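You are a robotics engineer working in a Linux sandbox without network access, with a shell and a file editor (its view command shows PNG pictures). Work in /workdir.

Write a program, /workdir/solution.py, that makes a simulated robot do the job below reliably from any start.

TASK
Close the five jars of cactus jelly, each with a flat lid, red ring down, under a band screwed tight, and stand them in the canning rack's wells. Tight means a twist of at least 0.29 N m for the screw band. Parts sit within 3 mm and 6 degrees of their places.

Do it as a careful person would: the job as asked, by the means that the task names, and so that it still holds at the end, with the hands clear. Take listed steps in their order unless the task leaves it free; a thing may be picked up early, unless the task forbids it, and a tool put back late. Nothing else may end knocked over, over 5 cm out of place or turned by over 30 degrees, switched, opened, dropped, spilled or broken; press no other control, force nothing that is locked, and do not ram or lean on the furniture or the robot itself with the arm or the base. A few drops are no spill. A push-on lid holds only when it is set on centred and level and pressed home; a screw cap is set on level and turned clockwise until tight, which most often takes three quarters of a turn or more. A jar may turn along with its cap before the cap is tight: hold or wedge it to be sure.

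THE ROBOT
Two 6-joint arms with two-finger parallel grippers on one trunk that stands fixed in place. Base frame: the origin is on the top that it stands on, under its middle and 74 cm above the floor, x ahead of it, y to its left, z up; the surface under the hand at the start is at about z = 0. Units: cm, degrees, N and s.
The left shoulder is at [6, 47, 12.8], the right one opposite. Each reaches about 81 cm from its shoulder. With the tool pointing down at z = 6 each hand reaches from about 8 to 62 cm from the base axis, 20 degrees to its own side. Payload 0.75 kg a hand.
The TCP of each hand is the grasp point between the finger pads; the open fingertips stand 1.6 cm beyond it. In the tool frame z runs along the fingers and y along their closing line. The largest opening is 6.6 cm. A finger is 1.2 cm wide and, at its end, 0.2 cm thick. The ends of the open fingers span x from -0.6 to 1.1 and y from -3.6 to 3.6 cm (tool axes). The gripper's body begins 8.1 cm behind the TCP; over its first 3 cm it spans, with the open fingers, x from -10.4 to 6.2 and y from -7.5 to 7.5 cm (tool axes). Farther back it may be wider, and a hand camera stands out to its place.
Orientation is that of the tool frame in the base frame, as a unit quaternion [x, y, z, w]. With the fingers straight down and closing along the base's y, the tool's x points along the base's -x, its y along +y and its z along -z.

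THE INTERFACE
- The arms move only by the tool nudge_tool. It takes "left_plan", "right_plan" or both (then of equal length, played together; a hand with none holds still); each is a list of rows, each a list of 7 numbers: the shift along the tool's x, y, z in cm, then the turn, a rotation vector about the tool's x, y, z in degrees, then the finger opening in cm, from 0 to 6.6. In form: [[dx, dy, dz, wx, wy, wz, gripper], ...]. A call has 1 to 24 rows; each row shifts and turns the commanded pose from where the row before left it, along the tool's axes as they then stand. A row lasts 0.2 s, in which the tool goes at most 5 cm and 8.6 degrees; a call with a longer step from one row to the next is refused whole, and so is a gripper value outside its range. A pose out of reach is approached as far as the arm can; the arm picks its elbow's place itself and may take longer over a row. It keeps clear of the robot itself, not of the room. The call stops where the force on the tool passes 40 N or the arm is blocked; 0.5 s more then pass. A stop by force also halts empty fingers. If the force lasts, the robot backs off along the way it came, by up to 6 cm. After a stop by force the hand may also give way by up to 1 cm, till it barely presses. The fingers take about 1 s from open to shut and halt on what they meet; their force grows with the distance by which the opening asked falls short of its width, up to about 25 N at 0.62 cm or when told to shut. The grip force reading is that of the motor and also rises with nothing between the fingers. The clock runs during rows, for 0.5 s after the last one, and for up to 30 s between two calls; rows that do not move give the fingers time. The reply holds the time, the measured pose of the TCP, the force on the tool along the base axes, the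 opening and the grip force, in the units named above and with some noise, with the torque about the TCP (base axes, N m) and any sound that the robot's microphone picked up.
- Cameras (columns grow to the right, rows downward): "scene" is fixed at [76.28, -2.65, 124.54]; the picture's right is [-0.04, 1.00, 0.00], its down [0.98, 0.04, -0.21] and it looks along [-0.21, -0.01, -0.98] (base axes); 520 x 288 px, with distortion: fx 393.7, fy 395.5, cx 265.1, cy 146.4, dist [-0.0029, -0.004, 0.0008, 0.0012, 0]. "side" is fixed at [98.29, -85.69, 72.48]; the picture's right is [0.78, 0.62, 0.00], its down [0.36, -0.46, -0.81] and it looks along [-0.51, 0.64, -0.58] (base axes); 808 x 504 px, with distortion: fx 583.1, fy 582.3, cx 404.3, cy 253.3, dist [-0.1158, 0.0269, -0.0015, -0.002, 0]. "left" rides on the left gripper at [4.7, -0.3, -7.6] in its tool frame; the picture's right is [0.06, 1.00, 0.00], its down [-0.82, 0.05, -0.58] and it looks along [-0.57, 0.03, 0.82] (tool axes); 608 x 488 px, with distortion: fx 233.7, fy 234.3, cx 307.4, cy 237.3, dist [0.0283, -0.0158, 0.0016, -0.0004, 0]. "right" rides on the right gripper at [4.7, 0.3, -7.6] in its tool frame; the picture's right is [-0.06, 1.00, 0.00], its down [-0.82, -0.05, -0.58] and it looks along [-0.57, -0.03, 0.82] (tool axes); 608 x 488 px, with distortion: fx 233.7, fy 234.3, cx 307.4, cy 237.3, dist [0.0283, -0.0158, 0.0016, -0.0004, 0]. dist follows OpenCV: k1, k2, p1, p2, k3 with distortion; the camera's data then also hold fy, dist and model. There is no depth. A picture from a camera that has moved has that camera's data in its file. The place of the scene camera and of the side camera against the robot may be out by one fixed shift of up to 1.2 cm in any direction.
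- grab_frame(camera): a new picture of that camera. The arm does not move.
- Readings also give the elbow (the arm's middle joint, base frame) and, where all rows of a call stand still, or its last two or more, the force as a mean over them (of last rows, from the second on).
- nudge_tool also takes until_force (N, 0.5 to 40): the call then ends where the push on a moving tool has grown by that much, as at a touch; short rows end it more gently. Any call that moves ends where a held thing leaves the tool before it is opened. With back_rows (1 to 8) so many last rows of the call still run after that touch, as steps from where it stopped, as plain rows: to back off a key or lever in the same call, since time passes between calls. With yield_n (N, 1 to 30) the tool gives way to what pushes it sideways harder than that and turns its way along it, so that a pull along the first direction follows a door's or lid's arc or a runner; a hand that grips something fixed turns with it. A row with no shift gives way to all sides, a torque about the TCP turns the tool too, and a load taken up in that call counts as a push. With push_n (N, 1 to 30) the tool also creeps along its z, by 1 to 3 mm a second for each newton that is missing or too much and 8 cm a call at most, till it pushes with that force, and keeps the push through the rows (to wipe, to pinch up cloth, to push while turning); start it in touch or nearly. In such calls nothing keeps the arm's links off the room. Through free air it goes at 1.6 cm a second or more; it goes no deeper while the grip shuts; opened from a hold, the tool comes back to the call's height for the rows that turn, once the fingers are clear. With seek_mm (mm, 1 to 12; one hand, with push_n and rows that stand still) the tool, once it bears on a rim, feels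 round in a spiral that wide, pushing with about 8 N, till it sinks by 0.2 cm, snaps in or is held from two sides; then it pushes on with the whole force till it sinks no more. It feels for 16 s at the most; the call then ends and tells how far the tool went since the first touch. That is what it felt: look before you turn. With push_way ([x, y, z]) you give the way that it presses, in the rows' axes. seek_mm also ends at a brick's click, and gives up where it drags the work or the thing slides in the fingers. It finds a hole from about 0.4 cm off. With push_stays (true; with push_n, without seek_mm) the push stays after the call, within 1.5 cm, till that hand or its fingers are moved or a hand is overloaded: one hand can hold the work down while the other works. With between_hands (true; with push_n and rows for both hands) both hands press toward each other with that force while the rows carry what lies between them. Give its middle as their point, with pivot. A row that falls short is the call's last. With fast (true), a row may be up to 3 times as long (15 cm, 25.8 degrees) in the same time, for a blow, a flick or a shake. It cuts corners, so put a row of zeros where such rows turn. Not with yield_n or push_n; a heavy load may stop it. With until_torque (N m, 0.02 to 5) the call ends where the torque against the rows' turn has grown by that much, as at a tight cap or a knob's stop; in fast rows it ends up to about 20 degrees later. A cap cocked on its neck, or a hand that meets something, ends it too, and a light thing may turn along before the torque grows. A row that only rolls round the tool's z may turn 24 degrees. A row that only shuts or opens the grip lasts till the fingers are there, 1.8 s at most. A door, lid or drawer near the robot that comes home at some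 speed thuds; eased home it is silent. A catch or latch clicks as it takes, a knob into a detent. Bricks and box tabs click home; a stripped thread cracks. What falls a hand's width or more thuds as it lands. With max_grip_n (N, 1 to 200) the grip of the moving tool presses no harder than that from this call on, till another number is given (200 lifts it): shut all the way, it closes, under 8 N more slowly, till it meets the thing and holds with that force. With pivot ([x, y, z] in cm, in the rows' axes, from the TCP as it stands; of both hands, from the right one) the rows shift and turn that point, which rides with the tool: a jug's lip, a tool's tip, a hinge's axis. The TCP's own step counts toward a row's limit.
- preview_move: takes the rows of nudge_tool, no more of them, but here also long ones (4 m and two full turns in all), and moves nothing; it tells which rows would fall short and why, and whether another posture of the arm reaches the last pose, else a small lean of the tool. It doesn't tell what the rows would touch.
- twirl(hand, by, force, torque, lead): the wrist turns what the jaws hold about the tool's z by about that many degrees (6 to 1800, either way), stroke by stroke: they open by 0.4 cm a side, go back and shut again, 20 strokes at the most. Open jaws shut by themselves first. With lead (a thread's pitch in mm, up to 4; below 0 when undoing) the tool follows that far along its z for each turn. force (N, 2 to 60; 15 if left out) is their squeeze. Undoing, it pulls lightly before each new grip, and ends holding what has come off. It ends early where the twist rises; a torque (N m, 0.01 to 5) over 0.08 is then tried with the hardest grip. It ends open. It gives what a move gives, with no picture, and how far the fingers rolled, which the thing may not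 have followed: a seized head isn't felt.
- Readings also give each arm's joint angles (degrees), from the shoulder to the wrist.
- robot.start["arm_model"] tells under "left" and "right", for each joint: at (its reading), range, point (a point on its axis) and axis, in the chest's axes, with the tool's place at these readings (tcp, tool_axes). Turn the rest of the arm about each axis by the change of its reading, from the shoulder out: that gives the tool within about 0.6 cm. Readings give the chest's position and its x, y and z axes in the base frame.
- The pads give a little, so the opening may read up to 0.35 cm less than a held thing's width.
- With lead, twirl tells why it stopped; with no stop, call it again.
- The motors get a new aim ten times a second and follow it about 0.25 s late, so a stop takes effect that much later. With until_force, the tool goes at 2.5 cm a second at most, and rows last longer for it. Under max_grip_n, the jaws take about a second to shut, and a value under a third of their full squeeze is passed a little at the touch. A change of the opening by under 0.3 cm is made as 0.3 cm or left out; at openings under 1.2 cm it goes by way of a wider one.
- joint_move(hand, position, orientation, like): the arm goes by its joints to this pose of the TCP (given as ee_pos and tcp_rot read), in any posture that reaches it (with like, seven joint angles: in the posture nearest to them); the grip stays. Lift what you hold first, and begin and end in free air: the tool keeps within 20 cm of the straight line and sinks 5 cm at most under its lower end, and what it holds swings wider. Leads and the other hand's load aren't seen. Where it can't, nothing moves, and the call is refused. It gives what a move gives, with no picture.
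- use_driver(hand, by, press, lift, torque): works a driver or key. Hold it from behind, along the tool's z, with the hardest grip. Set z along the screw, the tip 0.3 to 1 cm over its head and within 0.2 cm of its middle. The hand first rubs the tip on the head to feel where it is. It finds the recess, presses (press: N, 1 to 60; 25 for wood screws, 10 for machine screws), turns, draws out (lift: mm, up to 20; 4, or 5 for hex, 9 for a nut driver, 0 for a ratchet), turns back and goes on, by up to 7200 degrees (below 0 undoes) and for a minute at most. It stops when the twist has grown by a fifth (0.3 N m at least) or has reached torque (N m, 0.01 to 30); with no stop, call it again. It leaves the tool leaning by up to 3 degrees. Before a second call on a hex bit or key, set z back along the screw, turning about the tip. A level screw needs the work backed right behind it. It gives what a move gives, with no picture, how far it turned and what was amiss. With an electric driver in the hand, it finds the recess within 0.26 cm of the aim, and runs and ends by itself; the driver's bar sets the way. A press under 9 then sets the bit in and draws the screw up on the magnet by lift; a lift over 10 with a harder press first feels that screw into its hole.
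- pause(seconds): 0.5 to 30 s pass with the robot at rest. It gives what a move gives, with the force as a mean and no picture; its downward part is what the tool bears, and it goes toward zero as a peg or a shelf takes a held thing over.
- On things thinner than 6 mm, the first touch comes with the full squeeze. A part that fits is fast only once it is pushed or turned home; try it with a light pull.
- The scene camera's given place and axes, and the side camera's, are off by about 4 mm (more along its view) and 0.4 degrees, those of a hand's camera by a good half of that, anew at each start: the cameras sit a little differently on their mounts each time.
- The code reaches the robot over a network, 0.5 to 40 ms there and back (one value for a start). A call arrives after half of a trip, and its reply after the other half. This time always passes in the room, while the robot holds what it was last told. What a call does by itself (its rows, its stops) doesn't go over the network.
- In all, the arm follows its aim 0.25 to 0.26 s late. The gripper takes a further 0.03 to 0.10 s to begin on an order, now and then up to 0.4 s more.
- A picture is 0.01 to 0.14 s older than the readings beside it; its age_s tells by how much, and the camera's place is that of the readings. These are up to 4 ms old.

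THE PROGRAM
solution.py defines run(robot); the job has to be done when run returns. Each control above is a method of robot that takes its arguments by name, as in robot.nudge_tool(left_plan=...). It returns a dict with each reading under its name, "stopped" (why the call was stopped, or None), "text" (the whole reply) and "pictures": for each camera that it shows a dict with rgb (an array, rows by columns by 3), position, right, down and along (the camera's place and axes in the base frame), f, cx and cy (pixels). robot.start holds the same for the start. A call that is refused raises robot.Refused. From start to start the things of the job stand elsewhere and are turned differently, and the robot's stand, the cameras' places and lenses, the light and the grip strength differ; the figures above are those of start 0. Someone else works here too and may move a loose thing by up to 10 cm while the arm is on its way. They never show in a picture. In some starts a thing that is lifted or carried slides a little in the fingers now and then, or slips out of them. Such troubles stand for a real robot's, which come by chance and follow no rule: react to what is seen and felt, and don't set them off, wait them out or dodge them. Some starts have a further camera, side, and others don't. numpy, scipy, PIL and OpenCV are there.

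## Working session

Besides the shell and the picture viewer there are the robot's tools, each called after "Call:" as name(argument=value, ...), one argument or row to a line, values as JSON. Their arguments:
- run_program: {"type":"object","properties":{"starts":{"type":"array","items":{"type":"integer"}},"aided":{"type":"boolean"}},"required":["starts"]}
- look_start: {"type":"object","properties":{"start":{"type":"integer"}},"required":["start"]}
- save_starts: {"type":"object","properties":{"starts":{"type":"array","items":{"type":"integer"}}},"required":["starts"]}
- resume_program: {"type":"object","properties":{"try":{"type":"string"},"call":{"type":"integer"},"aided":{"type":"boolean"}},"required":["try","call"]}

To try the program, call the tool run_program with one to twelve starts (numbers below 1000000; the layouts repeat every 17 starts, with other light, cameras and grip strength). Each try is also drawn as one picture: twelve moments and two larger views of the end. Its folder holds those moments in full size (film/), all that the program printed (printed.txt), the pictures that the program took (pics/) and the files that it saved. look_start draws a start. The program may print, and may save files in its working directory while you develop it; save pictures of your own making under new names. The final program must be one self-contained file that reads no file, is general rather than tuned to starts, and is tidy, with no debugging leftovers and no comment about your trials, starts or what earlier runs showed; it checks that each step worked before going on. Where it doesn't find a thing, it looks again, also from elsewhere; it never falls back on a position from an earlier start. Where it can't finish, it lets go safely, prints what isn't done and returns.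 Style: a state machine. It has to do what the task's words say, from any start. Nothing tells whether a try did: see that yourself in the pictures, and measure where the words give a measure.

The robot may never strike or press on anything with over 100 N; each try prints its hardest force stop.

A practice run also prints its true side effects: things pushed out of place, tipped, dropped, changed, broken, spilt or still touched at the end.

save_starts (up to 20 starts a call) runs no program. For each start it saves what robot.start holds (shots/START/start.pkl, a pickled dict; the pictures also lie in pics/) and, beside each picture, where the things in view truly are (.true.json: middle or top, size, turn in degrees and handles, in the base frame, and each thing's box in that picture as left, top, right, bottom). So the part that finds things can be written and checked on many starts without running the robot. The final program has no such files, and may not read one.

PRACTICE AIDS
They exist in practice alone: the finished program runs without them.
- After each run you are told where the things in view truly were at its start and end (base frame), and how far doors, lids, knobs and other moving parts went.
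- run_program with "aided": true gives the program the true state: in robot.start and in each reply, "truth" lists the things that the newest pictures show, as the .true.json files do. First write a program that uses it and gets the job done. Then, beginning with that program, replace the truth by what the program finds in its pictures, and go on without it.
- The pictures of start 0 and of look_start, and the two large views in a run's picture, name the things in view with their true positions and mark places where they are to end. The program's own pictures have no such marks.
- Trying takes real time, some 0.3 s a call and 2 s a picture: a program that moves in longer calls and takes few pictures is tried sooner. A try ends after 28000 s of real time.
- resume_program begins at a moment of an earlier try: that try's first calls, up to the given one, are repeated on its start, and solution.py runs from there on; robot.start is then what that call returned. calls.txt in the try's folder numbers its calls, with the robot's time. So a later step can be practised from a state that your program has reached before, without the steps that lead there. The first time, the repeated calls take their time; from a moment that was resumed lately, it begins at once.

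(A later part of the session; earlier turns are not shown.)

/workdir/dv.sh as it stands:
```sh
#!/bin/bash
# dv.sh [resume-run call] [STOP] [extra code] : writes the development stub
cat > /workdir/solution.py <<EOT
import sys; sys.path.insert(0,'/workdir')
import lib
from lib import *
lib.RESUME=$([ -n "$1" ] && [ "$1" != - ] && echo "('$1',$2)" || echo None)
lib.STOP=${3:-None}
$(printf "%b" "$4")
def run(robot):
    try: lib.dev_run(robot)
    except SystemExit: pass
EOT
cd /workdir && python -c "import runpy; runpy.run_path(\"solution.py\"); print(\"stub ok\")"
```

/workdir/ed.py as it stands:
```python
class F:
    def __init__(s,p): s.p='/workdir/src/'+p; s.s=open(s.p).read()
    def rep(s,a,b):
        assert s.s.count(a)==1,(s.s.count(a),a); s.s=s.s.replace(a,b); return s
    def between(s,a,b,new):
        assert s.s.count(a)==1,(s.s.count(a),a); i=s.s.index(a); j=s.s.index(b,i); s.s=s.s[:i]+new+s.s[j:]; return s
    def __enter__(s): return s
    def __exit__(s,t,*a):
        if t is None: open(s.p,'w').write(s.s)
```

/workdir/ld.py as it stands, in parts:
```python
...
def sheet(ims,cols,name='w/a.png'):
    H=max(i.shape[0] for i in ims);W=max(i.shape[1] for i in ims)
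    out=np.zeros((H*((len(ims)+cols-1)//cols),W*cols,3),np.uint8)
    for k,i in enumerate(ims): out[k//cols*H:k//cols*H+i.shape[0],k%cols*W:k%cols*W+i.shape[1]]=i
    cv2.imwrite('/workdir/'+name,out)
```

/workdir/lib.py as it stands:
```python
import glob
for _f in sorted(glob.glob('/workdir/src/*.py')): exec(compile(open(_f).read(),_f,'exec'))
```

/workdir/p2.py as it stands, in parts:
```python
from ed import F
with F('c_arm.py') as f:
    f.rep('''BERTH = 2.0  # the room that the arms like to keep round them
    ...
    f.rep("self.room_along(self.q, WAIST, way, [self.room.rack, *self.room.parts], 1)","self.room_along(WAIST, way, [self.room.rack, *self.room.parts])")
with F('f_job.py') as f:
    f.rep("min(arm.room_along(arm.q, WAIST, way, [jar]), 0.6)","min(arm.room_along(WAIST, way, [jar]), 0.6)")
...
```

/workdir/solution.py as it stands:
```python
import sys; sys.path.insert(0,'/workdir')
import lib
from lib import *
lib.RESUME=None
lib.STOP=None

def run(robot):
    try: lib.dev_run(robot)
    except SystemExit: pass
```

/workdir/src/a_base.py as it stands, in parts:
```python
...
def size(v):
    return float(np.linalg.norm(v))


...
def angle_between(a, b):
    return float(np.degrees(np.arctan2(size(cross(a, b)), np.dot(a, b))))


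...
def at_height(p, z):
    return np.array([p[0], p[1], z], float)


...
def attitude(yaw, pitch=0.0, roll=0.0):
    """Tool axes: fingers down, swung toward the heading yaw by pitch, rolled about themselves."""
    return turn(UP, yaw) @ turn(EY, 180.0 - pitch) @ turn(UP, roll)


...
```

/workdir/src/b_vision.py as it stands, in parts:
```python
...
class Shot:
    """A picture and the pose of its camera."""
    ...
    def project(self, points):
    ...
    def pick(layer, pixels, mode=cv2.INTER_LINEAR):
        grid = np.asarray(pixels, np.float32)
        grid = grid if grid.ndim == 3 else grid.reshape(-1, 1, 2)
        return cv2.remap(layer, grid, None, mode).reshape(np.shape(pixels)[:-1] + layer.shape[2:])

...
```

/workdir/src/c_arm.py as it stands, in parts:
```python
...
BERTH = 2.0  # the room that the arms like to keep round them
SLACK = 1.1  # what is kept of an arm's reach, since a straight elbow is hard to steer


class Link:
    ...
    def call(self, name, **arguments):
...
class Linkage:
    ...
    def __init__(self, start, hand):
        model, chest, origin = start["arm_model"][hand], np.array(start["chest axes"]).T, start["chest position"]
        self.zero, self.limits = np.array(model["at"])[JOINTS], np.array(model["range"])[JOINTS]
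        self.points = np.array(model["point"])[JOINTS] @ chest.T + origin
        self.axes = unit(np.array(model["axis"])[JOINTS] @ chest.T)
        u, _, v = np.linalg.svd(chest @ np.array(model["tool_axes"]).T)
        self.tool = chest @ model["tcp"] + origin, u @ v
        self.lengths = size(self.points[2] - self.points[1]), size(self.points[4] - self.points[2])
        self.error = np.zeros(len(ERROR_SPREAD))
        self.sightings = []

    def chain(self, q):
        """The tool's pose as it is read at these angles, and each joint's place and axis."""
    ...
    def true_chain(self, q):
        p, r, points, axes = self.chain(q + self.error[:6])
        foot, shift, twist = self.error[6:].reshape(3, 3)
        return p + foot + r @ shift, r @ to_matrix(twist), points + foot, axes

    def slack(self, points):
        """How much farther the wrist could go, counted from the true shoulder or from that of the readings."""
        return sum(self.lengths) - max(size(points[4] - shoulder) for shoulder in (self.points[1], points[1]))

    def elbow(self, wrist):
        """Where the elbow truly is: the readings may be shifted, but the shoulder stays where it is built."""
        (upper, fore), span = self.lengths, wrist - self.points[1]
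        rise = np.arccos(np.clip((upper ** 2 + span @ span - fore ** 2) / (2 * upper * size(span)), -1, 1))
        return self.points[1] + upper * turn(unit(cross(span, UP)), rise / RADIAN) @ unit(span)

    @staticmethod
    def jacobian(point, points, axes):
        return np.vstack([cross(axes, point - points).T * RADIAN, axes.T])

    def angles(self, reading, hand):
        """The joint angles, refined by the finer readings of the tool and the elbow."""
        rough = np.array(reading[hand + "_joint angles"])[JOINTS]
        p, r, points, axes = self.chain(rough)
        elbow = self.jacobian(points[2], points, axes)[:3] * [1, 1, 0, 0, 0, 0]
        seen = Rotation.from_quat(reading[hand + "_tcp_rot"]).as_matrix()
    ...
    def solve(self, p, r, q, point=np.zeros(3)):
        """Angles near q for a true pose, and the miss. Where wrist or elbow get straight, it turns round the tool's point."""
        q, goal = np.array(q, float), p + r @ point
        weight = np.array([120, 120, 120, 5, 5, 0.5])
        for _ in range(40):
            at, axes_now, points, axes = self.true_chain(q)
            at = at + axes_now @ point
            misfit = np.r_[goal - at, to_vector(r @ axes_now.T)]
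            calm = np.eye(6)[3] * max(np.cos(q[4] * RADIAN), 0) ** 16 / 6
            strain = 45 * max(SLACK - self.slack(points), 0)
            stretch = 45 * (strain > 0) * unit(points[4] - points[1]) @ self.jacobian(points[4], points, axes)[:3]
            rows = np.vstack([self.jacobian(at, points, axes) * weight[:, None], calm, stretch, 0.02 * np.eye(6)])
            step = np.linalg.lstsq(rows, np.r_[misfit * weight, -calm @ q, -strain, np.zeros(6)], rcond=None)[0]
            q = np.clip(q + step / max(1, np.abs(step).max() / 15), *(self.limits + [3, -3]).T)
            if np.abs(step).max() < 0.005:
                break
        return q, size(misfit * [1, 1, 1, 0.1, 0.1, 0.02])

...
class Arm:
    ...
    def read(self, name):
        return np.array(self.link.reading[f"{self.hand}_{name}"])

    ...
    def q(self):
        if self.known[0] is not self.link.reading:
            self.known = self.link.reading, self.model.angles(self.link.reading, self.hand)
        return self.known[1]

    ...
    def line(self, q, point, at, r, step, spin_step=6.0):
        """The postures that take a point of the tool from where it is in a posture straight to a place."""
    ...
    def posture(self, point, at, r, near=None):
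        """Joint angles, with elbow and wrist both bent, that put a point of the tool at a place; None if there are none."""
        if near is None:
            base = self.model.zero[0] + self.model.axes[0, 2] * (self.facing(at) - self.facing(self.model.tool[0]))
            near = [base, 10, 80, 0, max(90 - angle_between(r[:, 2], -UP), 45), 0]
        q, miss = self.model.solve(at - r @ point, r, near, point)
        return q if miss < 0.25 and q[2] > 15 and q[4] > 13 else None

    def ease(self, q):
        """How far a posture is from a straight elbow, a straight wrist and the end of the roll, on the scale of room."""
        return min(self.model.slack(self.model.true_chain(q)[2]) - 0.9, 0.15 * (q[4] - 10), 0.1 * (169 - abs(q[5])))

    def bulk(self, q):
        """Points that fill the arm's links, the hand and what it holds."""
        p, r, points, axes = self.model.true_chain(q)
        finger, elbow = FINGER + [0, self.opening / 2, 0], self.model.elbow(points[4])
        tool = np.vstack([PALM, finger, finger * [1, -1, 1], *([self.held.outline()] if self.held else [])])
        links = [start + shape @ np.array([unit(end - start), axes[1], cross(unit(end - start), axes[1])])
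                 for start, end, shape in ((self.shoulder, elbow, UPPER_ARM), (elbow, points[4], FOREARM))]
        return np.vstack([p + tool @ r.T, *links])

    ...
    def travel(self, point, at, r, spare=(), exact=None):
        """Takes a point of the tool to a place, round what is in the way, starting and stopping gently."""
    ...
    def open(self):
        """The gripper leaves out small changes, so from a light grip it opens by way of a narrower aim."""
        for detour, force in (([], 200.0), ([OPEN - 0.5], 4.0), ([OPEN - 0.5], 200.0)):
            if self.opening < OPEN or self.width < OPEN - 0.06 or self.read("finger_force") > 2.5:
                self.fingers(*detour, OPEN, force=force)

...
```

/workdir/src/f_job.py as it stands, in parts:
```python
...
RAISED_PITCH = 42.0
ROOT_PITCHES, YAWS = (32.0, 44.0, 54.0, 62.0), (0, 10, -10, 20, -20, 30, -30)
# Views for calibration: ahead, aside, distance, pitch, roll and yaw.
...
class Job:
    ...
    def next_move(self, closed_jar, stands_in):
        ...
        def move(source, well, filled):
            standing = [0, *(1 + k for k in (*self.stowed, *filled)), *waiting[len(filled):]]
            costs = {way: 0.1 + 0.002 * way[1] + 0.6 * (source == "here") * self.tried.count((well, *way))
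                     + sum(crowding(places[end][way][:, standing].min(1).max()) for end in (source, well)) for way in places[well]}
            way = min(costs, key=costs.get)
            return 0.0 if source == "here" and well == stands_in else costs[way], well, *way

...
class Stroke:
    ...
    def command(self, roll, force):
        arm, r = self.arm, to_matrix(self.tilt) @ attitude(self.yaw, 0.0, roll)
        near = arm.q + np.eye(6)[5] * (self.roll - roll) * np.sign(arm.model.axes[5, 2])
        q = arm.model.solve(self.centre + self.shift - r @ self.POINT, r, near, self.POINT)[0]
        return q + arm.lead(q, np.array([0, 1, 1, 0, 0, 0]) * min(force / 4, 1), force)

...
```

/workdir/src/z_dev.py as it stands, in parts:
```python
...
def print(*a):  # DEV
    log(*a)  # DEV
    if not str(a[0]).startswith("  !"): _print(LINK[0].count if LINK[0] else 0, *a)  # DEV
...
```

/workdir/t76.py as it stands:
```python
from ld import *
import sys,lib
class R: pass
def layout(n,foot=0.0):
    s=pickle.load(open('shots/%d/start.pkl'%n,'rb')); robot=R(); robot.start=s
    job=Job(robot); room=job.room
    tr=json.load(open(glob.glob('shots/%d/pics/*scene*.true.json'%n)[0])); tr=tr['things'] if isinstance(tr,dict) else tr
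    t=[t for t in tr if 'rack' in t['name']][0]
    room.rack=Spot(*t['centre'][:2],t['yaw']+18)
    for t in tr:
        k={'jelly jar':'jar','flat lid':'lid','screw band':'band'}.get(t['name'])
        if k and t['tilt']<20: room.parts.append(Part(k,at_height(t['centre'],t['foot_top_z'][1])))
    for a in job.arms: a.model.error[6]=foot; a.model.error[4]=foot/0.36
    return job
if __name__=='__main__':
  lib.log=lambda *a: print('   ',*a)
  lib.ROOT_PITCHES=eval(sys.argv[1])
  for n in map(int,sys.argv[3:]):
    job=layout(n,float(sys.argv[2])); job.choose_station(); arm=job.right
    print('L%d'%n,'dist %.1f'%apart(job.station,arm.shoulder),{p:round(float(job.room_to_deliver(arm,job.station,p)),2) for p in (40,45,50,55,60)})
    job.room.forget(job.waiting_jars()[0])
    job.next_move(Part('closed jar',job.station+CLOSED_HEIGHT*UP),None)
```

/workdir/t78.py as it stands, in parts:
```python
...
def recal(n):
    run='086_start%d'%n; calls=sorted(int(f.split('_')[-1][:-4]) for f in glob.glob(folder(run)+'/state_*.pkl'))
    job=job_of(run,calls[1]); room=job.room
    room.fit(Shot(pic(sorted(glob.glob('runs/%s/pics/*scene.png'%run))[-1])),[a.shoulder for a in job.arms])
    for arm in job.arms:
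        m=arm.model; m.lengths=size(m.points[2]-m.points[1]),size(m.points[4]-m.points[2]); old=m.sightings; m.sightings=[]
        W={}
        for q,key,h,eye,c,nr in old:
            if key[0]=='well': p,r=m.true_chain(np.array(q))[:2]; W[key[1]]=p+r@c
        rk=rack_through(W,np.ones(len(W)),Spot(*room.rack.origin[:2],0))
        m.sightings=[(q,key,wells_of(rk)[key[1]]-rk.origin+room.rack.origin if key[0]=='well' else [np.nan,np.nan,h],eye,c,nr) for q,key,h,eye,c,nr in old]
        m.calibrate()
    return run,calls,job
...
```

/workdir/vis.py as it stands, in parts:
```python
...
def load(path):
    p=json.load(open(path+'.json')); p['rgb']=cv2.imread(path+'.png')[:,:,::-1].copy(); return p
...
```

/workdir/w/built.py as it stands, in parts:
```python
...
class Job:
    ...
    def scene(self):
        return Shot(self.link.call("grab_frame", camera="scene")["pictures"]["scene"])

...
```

```bash
cd /workdir && cat > p3.py <<'E'
from ed import F
with F('c_arm.py') as f:
    f.rep("q[2] > 15 and q[4] > 13","q[2] > 15 and q[4] > 8")
    f.rep("0.15 * (q[4] - 10)","0.13 * (q[4] - 6)")
with F('f_job.py') as f:
    f.rep("(32.0, 44.0, 54.0, 62.0)","(32.0, 44.0, 54.0, 62.0, 70.0)")
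    f.rep("way: 0.1 + 0.002 * way[1] +","way: 0.15 + 0.3 * (way[1] / 70) ** 6 +")
E
python p3.py; (OMP_NUM_THREADS=1 python -u t76.py "(32,44,54,62,70)" 0 0 1 2 3 4 5 6 7 8 > w/o1.txt 2>&1 &  OMP_NUM_THREADS=1 python -u t76.py "(32,44,54,62,70)" 0 9 10 11 12 13 14 15 16 > w/o2.txt 2>&1; wait); cat w/o1.txt w/o2.txt | grep -v station | tr -d "'" | sed 's/, /,/g' | grep plan | cat -n;  (OMP_NUM_THREADS=1 python -u t76.py "(32,44,54,62,70)" -1.5 0 3 9 13 14 > w/o1.txt 2>&1 &  OMP_NUM_THREADS=1 python -u t76.py "(32,44,54,62,70)" 1.5 0 3 9 13 14 > w/o2.txt 2>&1; wait); cat w/o1.txt w/o2.txt | grep -v station | tr -d "'" | sed 's/, /,/g'
```

```text
     1	    plan [(0.16,1,l,32),(0.16,3,r,32),(0.16,1,l,32),(0.17,2,r,32),(0.31,4,l,44),(0.18,0,l,32),(0.34,1,l,32)]
     2	    plan [(0.25,1,l,54),(0.16,3,r,32),(0.25,1,l,54),(0.37,4,r,44),(0.25,1,l,54),(0.17,2,r,32),(0.28,1,l,54),(0.55,0,l,44)]
     3	    plan [(0.43,4,r,62),(0.44,3,r,54),(0.36,2,r,54),(0.43,1,r,54),(0.59,0,l,54)]
     4	    plan [(0.18,2,l,32),(0.41,0,r,62),(0.18,2,l,32),(0.26,4,r,44),(0.18,2,l,32),(0.18,3,r,32),(0.18,2,l,32),(0.38,1,l,32)]
     5	    plan [(0.18,0,l,44),(0.18,3,r,44),(0.23,1,l,54),(0.17,2,r,32),(0.18,0,l,44),(0.30,4,r,44),(0.20,0,l,44),(0.53,1,l,44)]
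     6	    plan [(0.18,0,l,44),(0.18,3,r,44),(0.18,0,l,44),(0.19,2,r,32),(0.18,0,l,44),(0.31,4,r,44),(0.29,1,l,54),(0.56,0,l,44)]
     7	    plan [(0.18,4,l,44),(0.18,2,r,44),(0.18,4,l,44),(0.19,1,r,32),(0.30,0,l,54),(0.45,3,l,62),(0.56,4,l,54)]
     8	    plan [(0.19,0,l,44),(0.16,3,r,32),(0.19,0,l,44),(0.17,2,r,32),(0.19,0,l,44),(0.27,4,r,44),(0.28,1,l,54),(0.55,0,l,44)]
     9	    plan [(0.33,1,l,54),(0.59,4,r,70),(0.33,1,l,54),(0.39,3,r,44),(0.33,1,l,54),(0.17,2,r,32),(0.33,1,l,54),(0.57,0,l,54)]
    10	    plan [(0.19,4,l,44),(0.16,1,l,32),(0.27,3,r,32),(0.16,1,l,32),(0.17,2,r,32),(0.17,0,l,32),(0.34,1,l,32)]
    11	    plan [(0.23,3,l,54),(0.31,1,r,54),(0.23,3,l,54),(0.22,0,r,44),(0.23,3,l,54),(0.42,4,r,44),(0.44,2,l,62),(0.55,3,l,44)]
    12	    plan [(0.25,0,l,54),(0.17,3,r,44),(0.25,0,l,54),(0.20,2,r,44),(0.25,0,l,54),(0.50,4,r,54),(0.65,1,r,62),(0.59,0,l,54)]
    13	    plan [(0.24,4,r,54),(0.43,3,r,54),(0.27,2,r,54),(0.24,0,l,44),(0.57,1,l,44)]
    14	    plan [(0.76,3,r,62),(0.65,2,r,54),(0.45,0,r,54),(0.17,1,r,32),(0.46,4,l,54),(0.80,0,r,54)]
    15	    plan [(0.25,1,l,54),(0.41,3,r,54),(0.25,1,l,54),(0.17,2,r,32),(1.22,4,l,70),(0.27,1,l,54),(0.55,0,l,44)]
    16	    plan [(0.24,4,l,54),(0.19,1,l,44),(0.30,3,r,32),(0.19,1,l,44),(0.17,2,r,32),(0.17,0,l,32),(0.31,1,l,32)]
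    17	    plan [(0.24,3,r,54),(0.41,4,r,44),(0.32,2,r,54),(0.31,0,l,54),(0.61,1,r,44)]
L0 dist 69.6 {40: -inf,45: 0.39,50: 1.56,55: 2.71,60: 3.18}
    plan [(0.22,4,l,54),(0.16,1,l,32),(0.29,3,r,32),(0.16,1,l,32),(0.17,2,r,32),(0.17,0,l,32),(0.34,1,l,32)]
L3 dist 70.0 {40: -inf,45: -0.13,50: 0.67,55: 1.64,60: 2.03}
    plan [(0.17,2,l,44),(0.17,4,r,44),(0.17,2,l,44),(0.18,3,r,32),(0.86,0,l,70),(0.21,2,l,44),(0.49,1,l,44)]
L9 dist 70.8 {40: -inf,45: -inf,50: 0.26,55: 0.94,60: 1.51}
    plan [(0.19,4,l,44),(0.16,1,l,32),(0.27,3,r,32),(0.16,1,l,32),(0.17,2,r,32),(0.17,0,l,32),(0.33,1,l,32)]
L13 dist 65.6 {40: 1.97,45: 2.91,50: 3.19,55: 3.42,60: 3.13}
    plan [(1.06,3,r,70),(0.74,2,r,62),(0.47,0,r,54),(0.17,1,r,32),(0.49,4,l,62),(0.83,0,r,54)]
L14 dist 66.2 {40: 0.82,45: 1.57,50: 2.0,55: 1.94,60: 1.0}
    plan [(0.27,1,l,54),(0.41,3,r,54),(0.27,1,l,54),(2.77,4,r,70),(0.27,1,l,54),(0.17,2,r,32),(0.27,1,l,54),(0.55,0,l,44)]
L0 dist 69.6 {40: -inf,45: 1.02,50: 2.25,55: 2.58,60: 1.91}
    plan [(0.16,1,l,32),(0.16,3,r,32),(0.16,1,l,32),(0.17,2,r,32),(0.32,4,l,44),(0.18,0,l,32),(0.35,1,l,32)]
L3 dist 70.0 {40: -inf,45: 0.02,50: 1.11,55: 1.66,60: 1.91}
    plan [(0.18,2,l,32),(0.65,0,r,62),(0.18,2,l,32),(0.26,4,r,44),(0.18,2,l,32),(0.18,3,r,32),(0.19,2,l,32),(0.38,1,l,32)]
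L9 dist 70.8 {40: -inf,45: -0.45,50: 0.39,55: 1.07,60: 1.39}
    plan [(0.20,4,l,44),(0.16,1,l,32),(0.27,3,r,32),(0.16,1,l,32),(0.18,2,r,32),(0.18,0,l,32),(0.34,1,l,32)]
L13 dist 65.6 {40: 1.93,45: 2.67,50: 2.56,55: 2.04,60: 1.58}
    plan [(0.28,4,l,54),(0.69,3,r,62),(0.70,2,r,54),(0.51,0,r,54),(0.18,1,r,32),(0.47,4,l,54),(0.85,0,r,54)]
L14 dist 66.2 {40: 0.78,45: 1.51,50: 1.86,55: 0.8,60: 0.91}
    plan [(0.29,1,l,54),(0.41,3,r,54),(0.29,1,l,54),(2.89,4,r,62),(0.29,1,l,54),(0.17,2,r,32),(0.32,1,l,54),(0.56,0,l,44)]
```

```bash
cd /workdir && cat > e20.py <<'E'
import lib
from lib import *
def go(robot):
    job=Job(robot); lib.LINK[0]=job.link
    for arm in (job.right,job.left):
        r=attitude(0,50); at=at_height(arm.shoulder,24)+58*EX
        arm.travel(np.zeros(3),at,r)
        for k in range(22):
            rows=[[*(arm.command[1].T@EX*0.25),0,0,0,6.6]]*3
            rep=job.link.call('nudge_tool',**{arm.hand+'_plan':[[float(v) for v in w] for w in rows]})
            q=np.array(rep[arm.hand+'_joint angles'])[JOINTS]; p,_,pts,_=arm.model.chain(q)
            if k>7: log(arm.hand,'x %.2f'%rep[arm.hand+'_ee_pos'][0],'fk %.2f'%p[0],'z %.2f'%rep[arm.hand+'_ee_pos'][2],'q2',q[2],'slack %.2f'%arm.model.slack(pts),'F',rep[arm.hand+'_contact_force'],rep['stopped'],[v for n,v in rep.items() if 'reach' in n])
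            if rep['stopped']: break
        if 'side' in robot.start['pictures']: job.link.call('grab_frame',camera='side')
        job.link.call('grab_frame',camera='scene')
lib.dev_run=go
E
./dv.sh - - None "import e20"
```

```text
stub ok
```

Call:
run_program(
  starts=[13,1],
  aided=true,
)

```text
start 13: the program ran to its end; ended at 51 s after 46 calls; force stops 1, the hardest at 40 N; side effects: none; picture: runs/087_start13/film.png
truly, at the start (base frame, cm): canning rack middle [57.1, -9.4, 1.9], turned 179.0 degrees; jelly jar middle [53.3, -39.3, 5.8], turned 122.0 degrees; flat lid middle [64.0, 11.0, 2.4], turned 93.0 degrees; jelly jar middle [67.5, -29.2, 5.8], turned -5.0 degrees; flat lid middle [63.5, 21.4, 2.4], turned 93.0 degrees; jelly jar middle [48.1, -49.1, 5.8], turned -86.0 degrees; flat lid middle [62.9, 31.8, 2.4], turned 93.0 degrees; jelly jar middle [64.1, -38.1, 5.8], turned -3.0 degrees; flat lid middle [62.4, 42.2, 2.4], turned 93.0 degrees; jelly jar middle [57.0, -52.0, 5.8], turned -179.0 degrees; flat lid middle [52.8, 15.6, 2.4], turned 93.0 degrees; screw band middle [42.1, 9.9, 1.8], turned 93.0 degrees; screw band middle [36.5, 20.2, 1.8], turned 110.0 degrees; screw band middle [34.7, 31.0, 1.7], turned -168.0 degrees; screw band middle [40.4, 41.0, 1.8], turned 93.0 degrees; screw band middle [51.9, 41.0, 1.8], turned 18.0 degrees
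truly, at the end (base frame, cm): canning rack middle [57.1, -9.4, 1.9], turned 179.0 degrees; jelly jar middle [53.3, -39.3, 5.8], turned 122.0 degrees; flat lid middle [64.0, 11.0, 2.4], turned 93.0 degrees; jelly jar middle [67.5, -29.2, 5.8], turned -5.0 degrees; flat lid middle [63.5, 21.4, 2.4], turned 93.0 degrees; jelly jar middle [48.1, -49.1, 5.8], turned -86.0 degrees; flat lid middle [62.9, 31.8, 2.4], turned 93.0 degrees; jelly jar middle [64.1, -38.1, 5.8], turned -3.0 degrees; flat lid middle [62.4, 42.2, 2.4], turned 93.0 degrees; jelly jar middle [57.0, -52.0, 5.8], turned -179.0 degrees; flat lid middle [52.8, 15.6, 2.4], turned 93.0 degrees; screw band middle [42.1, 9.9, 1.8], turned 93.0 degrees; screw band middle [36.5, 20.2, 1.8], turned 110.0 degrees; screw band middle [34.7, 31.0, 1.7], turned -168.0 degrees; screw band middle [40.4, 41.0, 1.8], turned 93.0 degrees; screw band middle [51.9, 41.0, 1.8], turned 18.0 degrees

start 1: the program ran to its end; ended at 55 s after 50 calls; force stops 0; side effects: none; picture: runs/087_start1/film.png
truly, at the start (base frame, cm): canning rack middle [51.0, -10.0, 1.9], turned 90.0 degrees; jelly jar middle [47.8, -53.2, 5.8], turned 123.0 degrees; flat lid middle [63.2, 10.9, 2.4], turned 89.0 degrees; jelly jar middle [63.3, -47.1, 5.8], turned 151.0 degrees; flat lid middle [63.4, 21.3, 2.4], turned 89.0 degrees; jelly jar middle [51.7, -39.6, 5.8], turned 93.0 degrees; flat lid middle [63.6, 31.7, 2.4], turned 89.0 degrees; jelly jar middle [37.9, -53.9, 5.8], turned -5.0 degrees; flat lid middle [63.8, 42.1, 2.4], turned 89.0 degrees; jelly jar middle [36.1, -38.5, 5.8], turned 103.0 degrees; flat lid middle [52.3, 16.4, 2.4], turned 89.0 degrees; screw band middle [39.3, 8.8,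 1.8], turned 162.0 degrees; screw band middle [36.3, 21.0, 1.8], turned -144.0 degrees; screw band middle [41.6, 32.2, 1.8], turned 89.0 degrees; screw band middle [42.0, 47.5, 1.7], turned -160.0 degrees; screw band middle [52.7, 37.2, 1.8], turned 89.0 degrees
truly, at the end (base frame, cm): canning rack middle [51.0, -10.0, 1.9], turned 90.0 degrees; jelly jar middle [47.8, -53.2, 5.8], turned 123.0 degrees; flat lid middle [63.2, 10.9, 2.4], turned 89.0 degrees; jelly jar middle [63.3, -47.1, 5.8], turned 151.0 degrees; flat lid middle [63.4, 21.3, 2.4], turned 89.0 degrees; jelly jar middle [51.7, -39.6, 5.8], turned 93.0 degrees; flat lid middle [63.6, 31.7, 2.4], turned 89.0 degrees; jelly jar middle [37.9, -53.9, 5.8], turned -5.0 degrees; flat lid middle [63.8, 42.1, 2.4], turned 89.0 degrees; jelly jar middle [36.1, -38.5, 5.8], turned 103.0 degrees; flat lid middle [52.3, 16.4, 2.4], turned 89.0 degrees; screw band middle [39.3, 8.8, 1.8], turned 162.0 degrees; screw band middle [36.3, 21.0, 1.8], turned -144.0 degrees; screw band middle [41.6, 32.2, 1.8], turned 89.0 degrees; screw band middle [42.0, 47.5, 1.7], turned -160.0 degrees; screw band middle [52.7, 37.2, 1.8], turned 89.0 degrees
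```

```bash
cd /workdir && for s in 13 1; do cut -c1-170 runs/087_start$s/log.txt; done; ls runs/087_start13/pics
```

```text
10 right x 70.43 fk 70.42 z 22.66 q2 62.4 slack 5.95 F [-12.2, 0.1, -3.4] None []
11 right x 71.21 fk 71.19 z 22.64 q2 59.3 slack 5.26 F [-13.6, -0.4, -4.5] None []
12 right x 71.93 fk 71.91 z 22.65 q2 56.2 slack 4.61 F [-14.1, -0.1, -3.6] None []
13 right x 72.70 fk 72.69 z 22.60 q2 52.5 slack 3.89 F [-13.5, 0.3, -4.1] None []
14 right x 73.47 fk 73.48 z 22.59 q2 48.6 slack 3.20 F [-14.6, -0.6, -4.1] None []
15 right x 74.22 fk 74.22 z 22.58 q2 44.3 slack 2.51 F [-16.2, -0.1, -5.1] None []
16 right x 75.02 fk 75.04 z 22.56 q2 38.9 slack 1.76 F [-17.3, 0.2, -5.0] None []
17 right x 75.83 fk 75.82 z 22.50 q2 32.4 slack 1.03 F [-17.2, -0.6, -5.3] None []
18 right x 76.60 fk 76.60 z 22.83 q2 23.6 slack 0.35 F [-14.7, 0.6, -4.0] None []
19 right x 76.43 fk 76.43 z 18.17 q2 24.3 slack 0.40 F [5.2, -0.6, -2.2] stopped in row 2 (right hand): the force on the tool passed its limit at 40 N (the readings are f
31 left x 70.49 fk 70.50 z 22.77 q2 62.4 slack 5.95 F [-11.5, -0.9, -3.5] None []
32 left x 71.23 fk 71.24 z 22.78 q2 59.4 slack 5.28 F [-11.9, -0.7, -3.5] None []
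33 left x 71.98 fk 72.01 z 22.81 q2 55.9 slack 4.55 F [-12.9, -0.3, -3.1] None []
34 left x 72.82 fk 72.81 z 22.69 q2 52.3 slack 3.86 F [-13.2, 0.2, -3.8] None []
35 left x 73.59 fk 73.60 z 22.70 q2 48.2 slack 3.13 F [-13.2, -1.0, -4.2] None []
36 left x 74.35 fk 74.38 z 22.73 q2 43.6 slack 2.41 F [-16.0, 0.1, -4.1] None []
37 left x 74.99 fk 75.01 z 22.73 q2 39.3 slack 1.81 F [-15.9, 0.4, -4.1] None []
38 left x 75.73 fk 75.75 z 22.71 q2 33.4 slack 1.13 F [-17.3, 0.4, -4.7] None []
39 left x 76.58 fk 76.60 z 22.71 q2 23.9 slack 0.37 F [-14.4, -0.1, -3.2] None []
40 left x 76.99 fk 76.99 z 22.64 q2 15.6 slack 0.04 F [-7.6, 0.6, -0.8] None []
41 left x 76.99 fk 77.00 z 22.65 q2 15.5 slack 0.04 F [-6.8, 0.8, -0.9] None ['row 1 (row 1: the arm is stretched; short by 0.4 cm and 0.0 degrees)']
42 left x 77.05 fk 77.06 z 22.71 q2 14.7 slack 0.03 F [-2.9, -0.2, 1.5] None ['row 3 (row 3: the arm is stretched; short by 0.4 cm and 0.0 degrees)']
43 left x 77.18 fk 77.19 z 22.31 q2 13.6 slack 0.01 F [1.5, -0.8, 1.5] None ['row 2 (row 2: the arm is stretched; short by 0.5 cm and 0.0 degrees)']
44 left x 77.19 fk 77.20 z 22.28 q2 13.8 slack 0.02 F [0.4, 0.3, 0.5] None ['row 2 (row 2: the arm is stretched; short by 0.5 cm and 0.0 degrees)']
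10 right x 70.34 fk 70.33 z 22.56 q2 63.0 slack 6.08 F [-13.7, -0.4, -4.0] None []
11 right x 71.14 fk 71.14 z 22.55 q2 59.7 slack 5.34 F [-13.9, -0.4, -4.6] None []
12 right x 71.92 fk 71.92 z 22.49 q2 56.4 slack 4.65 F [-15.1, 0.6, -4.6] None []
13 right x 72.71 fk 72.71 z 22.49 q2 52.7 slack 3.92 F [-15.0, 0.6, -5.4] None []
14 right x 73.43 fk 73.41 z 22.42 q2 49.2 slack 3.29 F [-15.5, -0.1, -4.1] None []
15 right x 74.25 fk 74.23 z 22.43 q2 44.6 slack 2.55 F [-17.4, 0.0, -4.3] None []
16 right x 75.02 fk 75.02 z 22.35 q2 39.6 slack 1.85 F [-18.3, 0.0, -5.0] None []
17 right x 75.79 fk 75.79 z 22.46 q2 33.1 slack 1.10 F [-19.5, 0.1, -5.8] None []
18 right x 76.56 fk 76.55 z 22.44 q2 24.3 slack 0.39 F [-16.7, 1.3, -3.1] None []
19 right x 76.93 fk 76.92 z 22.40 q2 17.2 slack 0.08 F [-10.7, -0.3, -1.8] None ['row 3 (row 3: the arm is stretched; short by 0.4 cm and 0.0 degrees)']
20 right x 77.16 fk 77.14 z 22.25 q2 13.2 slack 0.01 F [0.6, -1.0, 0.1] None ['row 2 (row 2: the arm is stretched; short by 0.4 cm and 0.0 degrees)']
21 right x 77.29 fk 77.27 z 21.54 q2 12.2 slack 0.00 F [1.9, -0.4, -2.0] None ['row 2 (row 2: the arm is stretched; short by 0.5 cm and 0.0 degrees)']
22 right x 77.42 fk 77.40 z 20.41 q2 11.4 slack 0.00 F [1.9, -0.4, -4.3] None ['row 2 (row 2: the arm is stretched; short by 0.5 cm and 0.0 degrees)']
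23 right x 77.44 fk 77.40 z 20.47 q2 11.6 slack 0.00 F [2.5, -0.2, -2.9] None ['row 2 (row 2: the arm is stretched; short by 0.4 cm and 0.0 degrees)']
35 left x 70.02 fk 70.00 z 24.17 q2 63.4 slack 6.18 F [-12.9, 0.1, -3.5] None []
36 left x 70.87 fk 70.90 z 24.15 q2 59.9 slack 5.39 F [-13.1, -0.1, -3.3] None []
37 left x 71.68 fk 71.66 z 24.16 q2 56.6 slack 4.69 F [-13.9, -0.3, -4.4] None []
38 left x 72.41 fk 72.42 z 24.08 q2 53.2 slack 4.02 F [-15.5, 0.2, -4.8] None []
39 left x 73.17 fk 73.16 z 24.10 q2 49.4 slack 3.33 F [-14.5, -0.4, -5.4] None []
40 left x 73.94 fk 73.91 z 24.16 q2 45.1 slack 2.63 F [-15.1, 0.6, -4.4] None []
41 left x 74.68 fk 74.69 z 24.15 q2 40.2 slack 1.93 F [-17.7, 0.2, -4.9] None []
42 left x 75.45 fk 75.44 z 24.14 q2 34.4 slack 1.24 F [-17.4, 0.6, -5.5] None []
43 left x 76.27 fk 76.27 z 24.17 q2 25.8 slack 0.49 F [-17.8, -1.6, -5.3] None []
44 left x 76.82 fk 76.79 z 24.90 q2 15.5 slack 0.04 F [-3.5, 0.6, 1.3] None []
45 left x 76.82 fk 76.79 z 24.91 q2 15.5 slack 0.04 F [-1.4, 0.4, 2.9] None ['row 1 (row 1: the arm is stretched; short by 0.4 cm and 0.0 degrees)']
46 left x 76.84 fk 76.83 z 24.47 q2 14.5 slack 0.03 F [-6.0, 0.9, 0.0] None ['row 2 (row 2: the arm is stretched; short by 0.4 cm and 0.0 degrees)']
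47 left x 76.87 fk 76.87 z 23.90 q2 13.7 slack 0.01 F [-4.4, -0.2, 0.6] None ['row 1 (row 1: the arm is stretched; short by 0.3 cm and 0.0 degrees)']
48 left x 76.89 fk 76.90 z 23.95 q2 13.3 slack 0.01 F [-4.4, -0.5, 0.5] None ['row 2 (row 2: the arm is stretched; short by 0.4 cm and 0.0 degrees)']
000_left.json
000_left.png
000_right.json
000_right.png
000_scene.json
000_scene.png
000_side.json
000_side.png
024_side.json
024_side.png
025_scene.json
025_scene.png
053_side.json
053_side.png
054_scene.json
054_scene.png
```

```bash
cd /workdir && cat > t81.py <<'E'
from ld import *
import lib,sys,re
def pic(f):
    j=json.load(open(f[:-4]+'.json')); j['rgb']=cv2.imread(f)[...,::-1]; return j
class R: pass
ims=[]
for n in (13,1):
    s=pickle.load(open('shots/%d/start.pkl'%n,'rb')); robot=R(); robot.start=s; job=Job(robot)
    d='runs/087_start%d'%n; lines=open(d+'/log.txt').read().splitlines()
    sh0=Shot(pic(d+'/pics/000_scene.png')); job.room.fit(sh0,[a.shoulder for a in job.arms])
    sh=Shot(pic(sorted(glob.glob(d+'/pics/*scene.png'))[-1])); sh.origin=sh0.origin; sh.image=255*(sh.image/255)**0.5
    for arm in job.arms:
        l=[l for l in lines if arm.hand in l][-1].split(); x,z,q2=float(l[3]),float(l[7]),float(l[9])
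        def res(v):
            p,r,pts,ax=arm.model.chain(np.array([0,v[0],q2,0,v[1],0])); return [p[0]-x,p[2]-z]
        v=least_squares(res,[60,35]).x; p,r,pts,ax=arm.model.chain(np.array([0,v[0],q2,0,v[1],0])); print(n,arm.hand,v,pts[2],pts[4],angle_between(r[:,2],-UP))
        # vertical plane through the arm's inner side, seen from the scene camera
        side=-np.sign(arm.shoulder[1]); xs=np.arange(-2,66,1/28); ys=np.arange(-6,6,1/28)
        X,Y=np.meshgrid(xs,ys); Z=np.interp(X,[pts[1][0],pts[2][0],pts[4][0]],[pts[1][2]+2,pts[2][2]+4,pts[4][2]+1.5])
        P=np.dstack([X,arm.shoulder[1]+side*Y,Z]); im=np.ascontiguousarray(sh.pick(sh.image,sh.project(P),cv2.INTER_CUBIC)[...,::-1]).clip(0,255).astype(np.uint8)
        for k in (1,2,3,4): cv2.line(im,(int((pts[k][0]+2)*28),0),(int((pts[k][0]+2)*28),60),(0,0,255),1)
        cv2.putText(im,'%d %s'%(n,arm.hand),(5,20),0,.7,(0,255,0),2); ims.append(im)
sheet(ims,1)
E
python t81.py
```

```text
13 left [55.53 62.01] [34.11 46.99 24.89] [62.19 46.99 35.47] 48.69998774300819
13 right [52.94 59.7 ] [ 33.52 -47.    26.14] [ 62.79 -47.01  32.76] 43.10249303302618
1 left [54.39 62.44] [33.86 46.99 25.43] [61.62 46.99 36.81] 49.9164305424642
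1 right [58.12 62.94] [ 34.6  -47.    23.59] [ 62.74 -47.01  34.  ] 47.38938931119649
```

View /workdir/w/a.png

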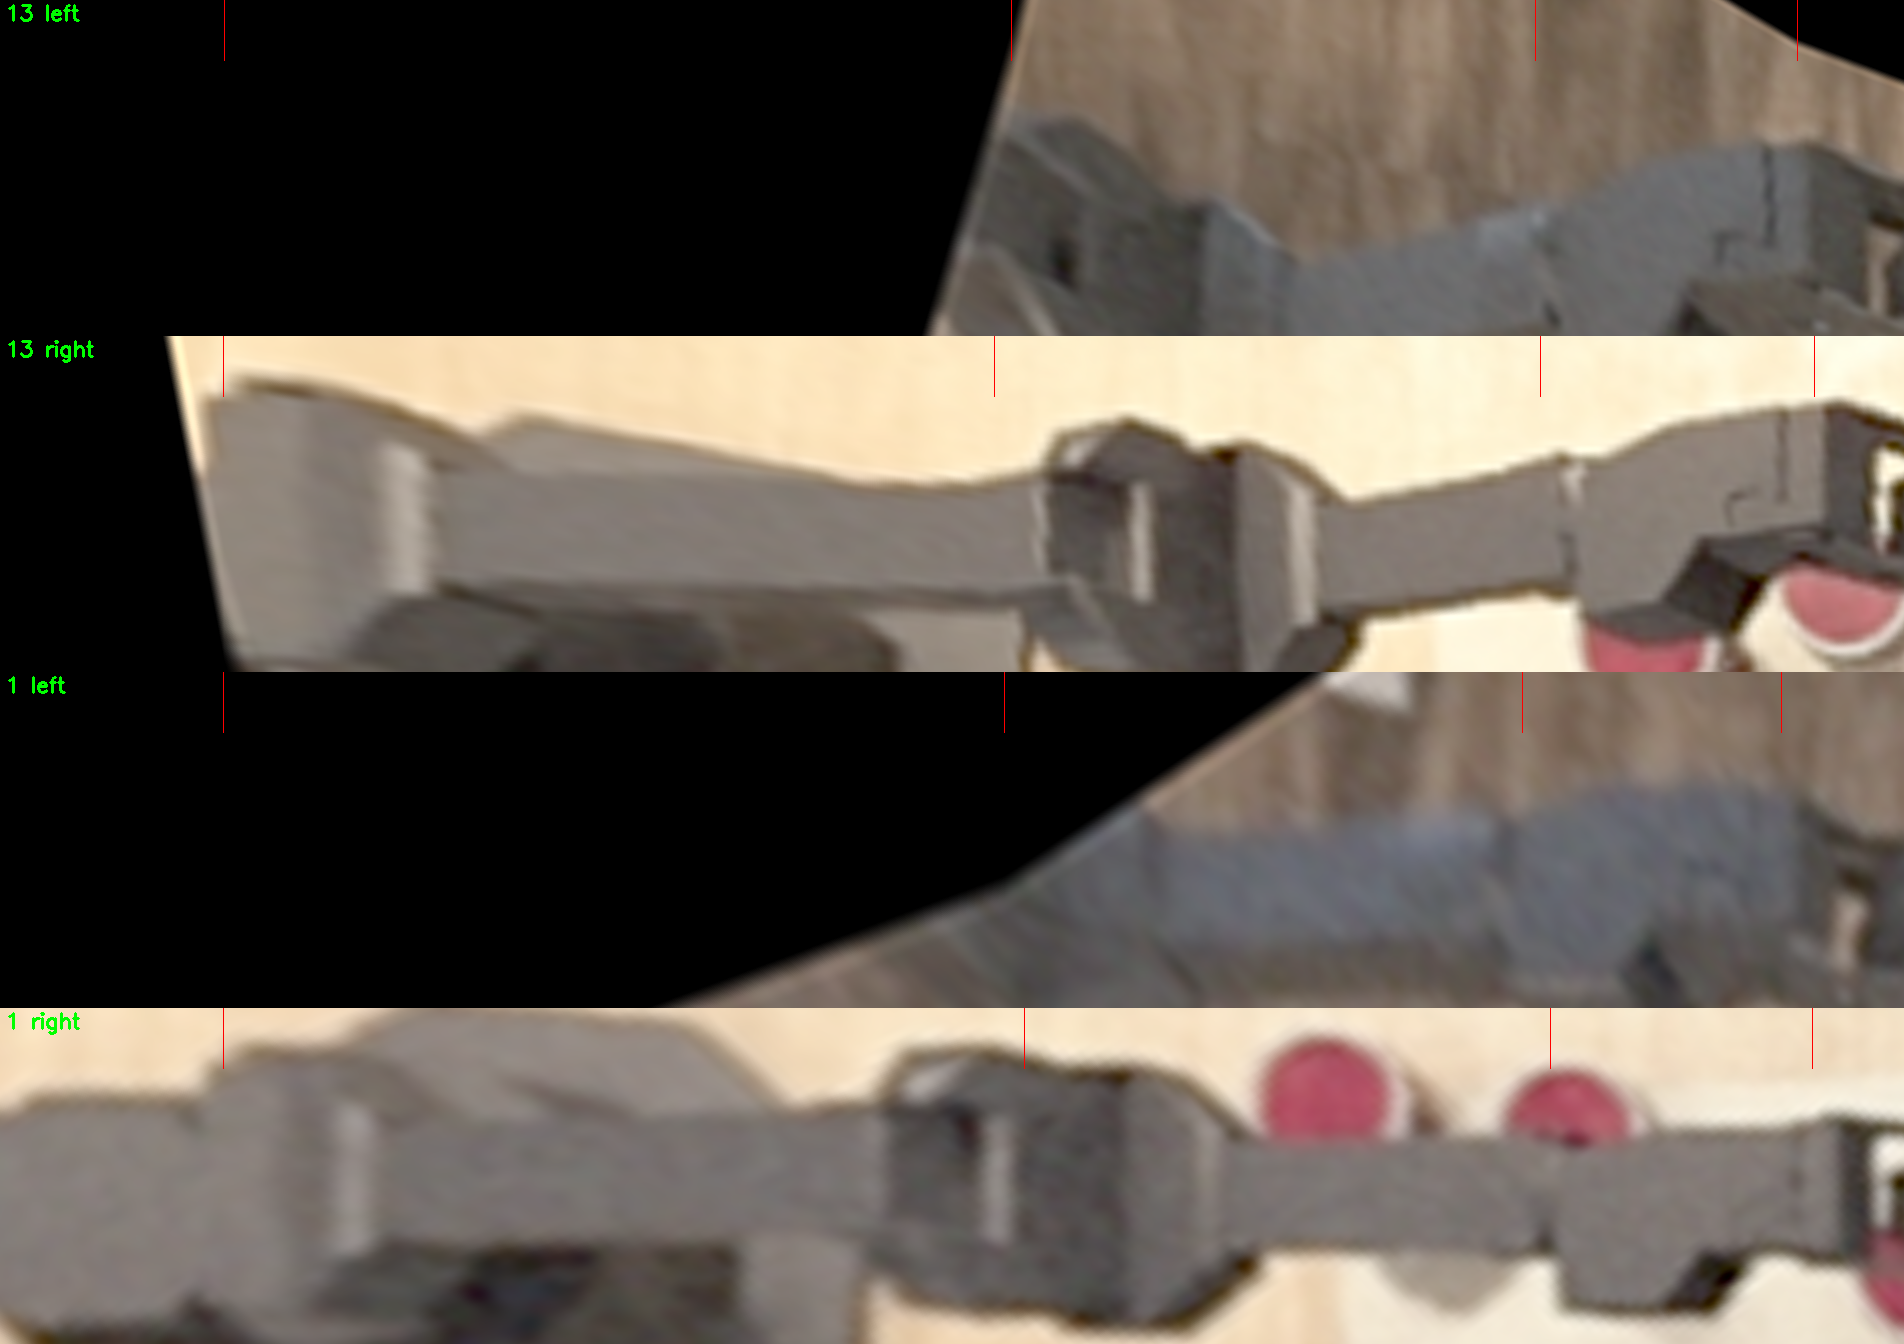

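```bash
cd /workdir && cat > p4.py <<'E'
from ed import F
with F('c_arm.py') as f:
    f.rep('''SLACK = 1.1  # what is kept of an arm's reach, since a straight elbow is hard to steer
''','''LEAST_BEND = 32.0  # a straighter elbow is hard to steer
''')
    f.rep('''        self.lengths = size(self.points[2] - self.points[1]), size(self.points[4] - self.points[2])
''','')
    f.between('''    def slack(self, points):''','''    @staticmethod
    def jacobian(''','')
    f.between('''            strain = 45 * max(SLACK''','''            q = np.clip(q + step''','''            bend = np.eye(6)[2] * 4.0 * (q[2] < LEAST_BEND)
            rows = np.vstack([self.jacobian(at, points, axes) * weight[:, None], calm, bend, 0.02 * np.eye(6)])
            step = np.linalg.lstsq(rows, np.r_[misfit * weight, -calm @ q, bend @ (LEAST_BEND - q), np.zeros(6)], rcond=None)[0]
''')
    f.rep("q[2] > 15 and q[4] > 8","q[4] > 8")
    f.rep('''    def ease(self, q):''','''    @staticmethod
    def ease(q):''')
    f.rep("self.model.slack(self.model.true_chain(q)[2]) - 0.9,","0.1 * (q[2] - 28),")
    f.rep("FINGER + [0, self.opening / 2, 0], self.model.elbow(points[4])","FINGER + [0, self.opening / 2, 0], points[2] + (self.shoulder - points[1]) / 2")
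E
python p4.py;  (OMP_NUM_THREADS=1 python -u t76.py "(32,44,54,62,70)" -1.5 0 3 9 13 14 > w/o1.txt 2>&1 &  OMP_NUM_THREADS=1 python -u t76.py "(32,44,54,62,70)" 1.5 0 3 9 13 14 > w/o2.txt 2>&1; wait); cat w/o1.txt w/o2.txt | grep -v station | tr -d "'" | sed 's/, /,/g';  OMP_NUM_THREADS=1 python -u t76.py "(32,44,54,62,70)" 0 14
```

```text
L0 dist 69.6 {40: -inf,45: 0.69,50: 1.6,55: 2.37,60: 2.55}
    plan [(0.23,4,l,54),(0.17,1,l,32),(0.29,3,r,32),(0.17,1,l,32),(0.17,2,r,32),(0.17,0,l,32),(0.34,1,l,32)]
L3 dist 70.0 {40: -inf,45: -0.27,50: 0.67,55: 1.36,60: 1.67}
    plan [(0.18,2,l,44),(0.18,4,r,44),(0.73,0,l,70),(0.18,2,l,44),(0.19,3,r,32),(0.21,2,l,44),(0.49,1,l,44)]
L9 dist 70.8 {40: -inf,45: -inf,50: 0.1,55: 0.75,60: 1.12}
    plan [(0.20,4,l,44),(0.16,1,l,32),(0.27,3,r,32),(0.16,1,l,32),(0.17,2,r,32),(0.17,0,l,32),(0.33,1,l,32)]
L13 dist 65.6 {40: 1.29,45: 2.36,50: 3.03,55: 2.91,60: 3.13}
    plan [(0.29,4,l,54),(0.84,3,r,70),(0.97,2,r,62),(0.46,4,l,54),(0.40,1,r,44),(0.96,0,l,70),(0.57,4,l,54)]
L14 dist 66.2 {40: 0.46,45: 1.01,50: 1.58,55: 1.73,60: 0.67}
    plan [(0.28,1,l,54),(0.45,3,r,62),(0.28,1,l,54),(3.20,4,r,70),(0.28,1,l,54),(0.17,2,r,32),(0.28,1,l,54),(0.55,0,l,44)]
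L0 dist 69.6 {40: 0.39,45: 1.51,50: 2.41,55: 2.58,60: 1.91}
    plan [(0.17,1,l,32),(0.16,3,r,32),(0.32,4,l,44),(0.17,1,l,32),(0.17,2,r,32),(0.18,0,l,32),(0.35,1,l,32)]
L3 dist 70.0 {40: -inf,45: 0.73,50: 1.48,55: 1.9,60: 1.96}
    plan [(0.18,2,l,32),(0.18,4,r,44),(0.49,0,l,62),(0.18,2,l,32),(0.19,3,r,32),(0.19,2,l,32),(0.36,1,l,32)]
L9 dist 70.8 {40: -inf,45: -0.1,50: 0.82,55: 1.31,60: 1.63}
    plan [(0.17,1,l,32),(0.16,3,r,32),(0.17,1,l,32),(0.18,2,r,32),(0.16,0,l,32),(0.32,4,l,32),(0.34,1,l,32)]
L13 dist 65.6 {40: 2.55,45: 2.93,50: 2.56,55: 2.23,60: 1.82}
    plan [(0.25,4,l,54),(0.78,3,r,54),(0.64,2,r,54),(0.48,0,r,54),(0.19,1,r,32),(0.79,0,r,54)]
L14 dist 66.2 {40: 1.14,45: 1.81,50: 1.86,55: 1.18,60: 1.3}
    plan [(0.26,1,l,54),(0.34,3,r,54),(1.01,4,l,70),(0.26,1,l,54),(0.17,2,r,32),(0.23,0,l,44),(0.53,1,l,44)]
    station [41.62  8.76  1.  ] 15
L14 dist 66.2 {40: 0.8, 45: 1.56, 50: 2.0, 55: 1.36, 60: 0.96}
    plan [('0.26', 1, 'l', 54), ('0.41', 3, 'r', 54), ('0.26', 1, 'l', 54), ('0.17', 2, 'r', 32), ('1.00', 4, 'l', 70), ('0.27', 1, 'l', 54), ('0.55', 0, 'l', 44)]
```

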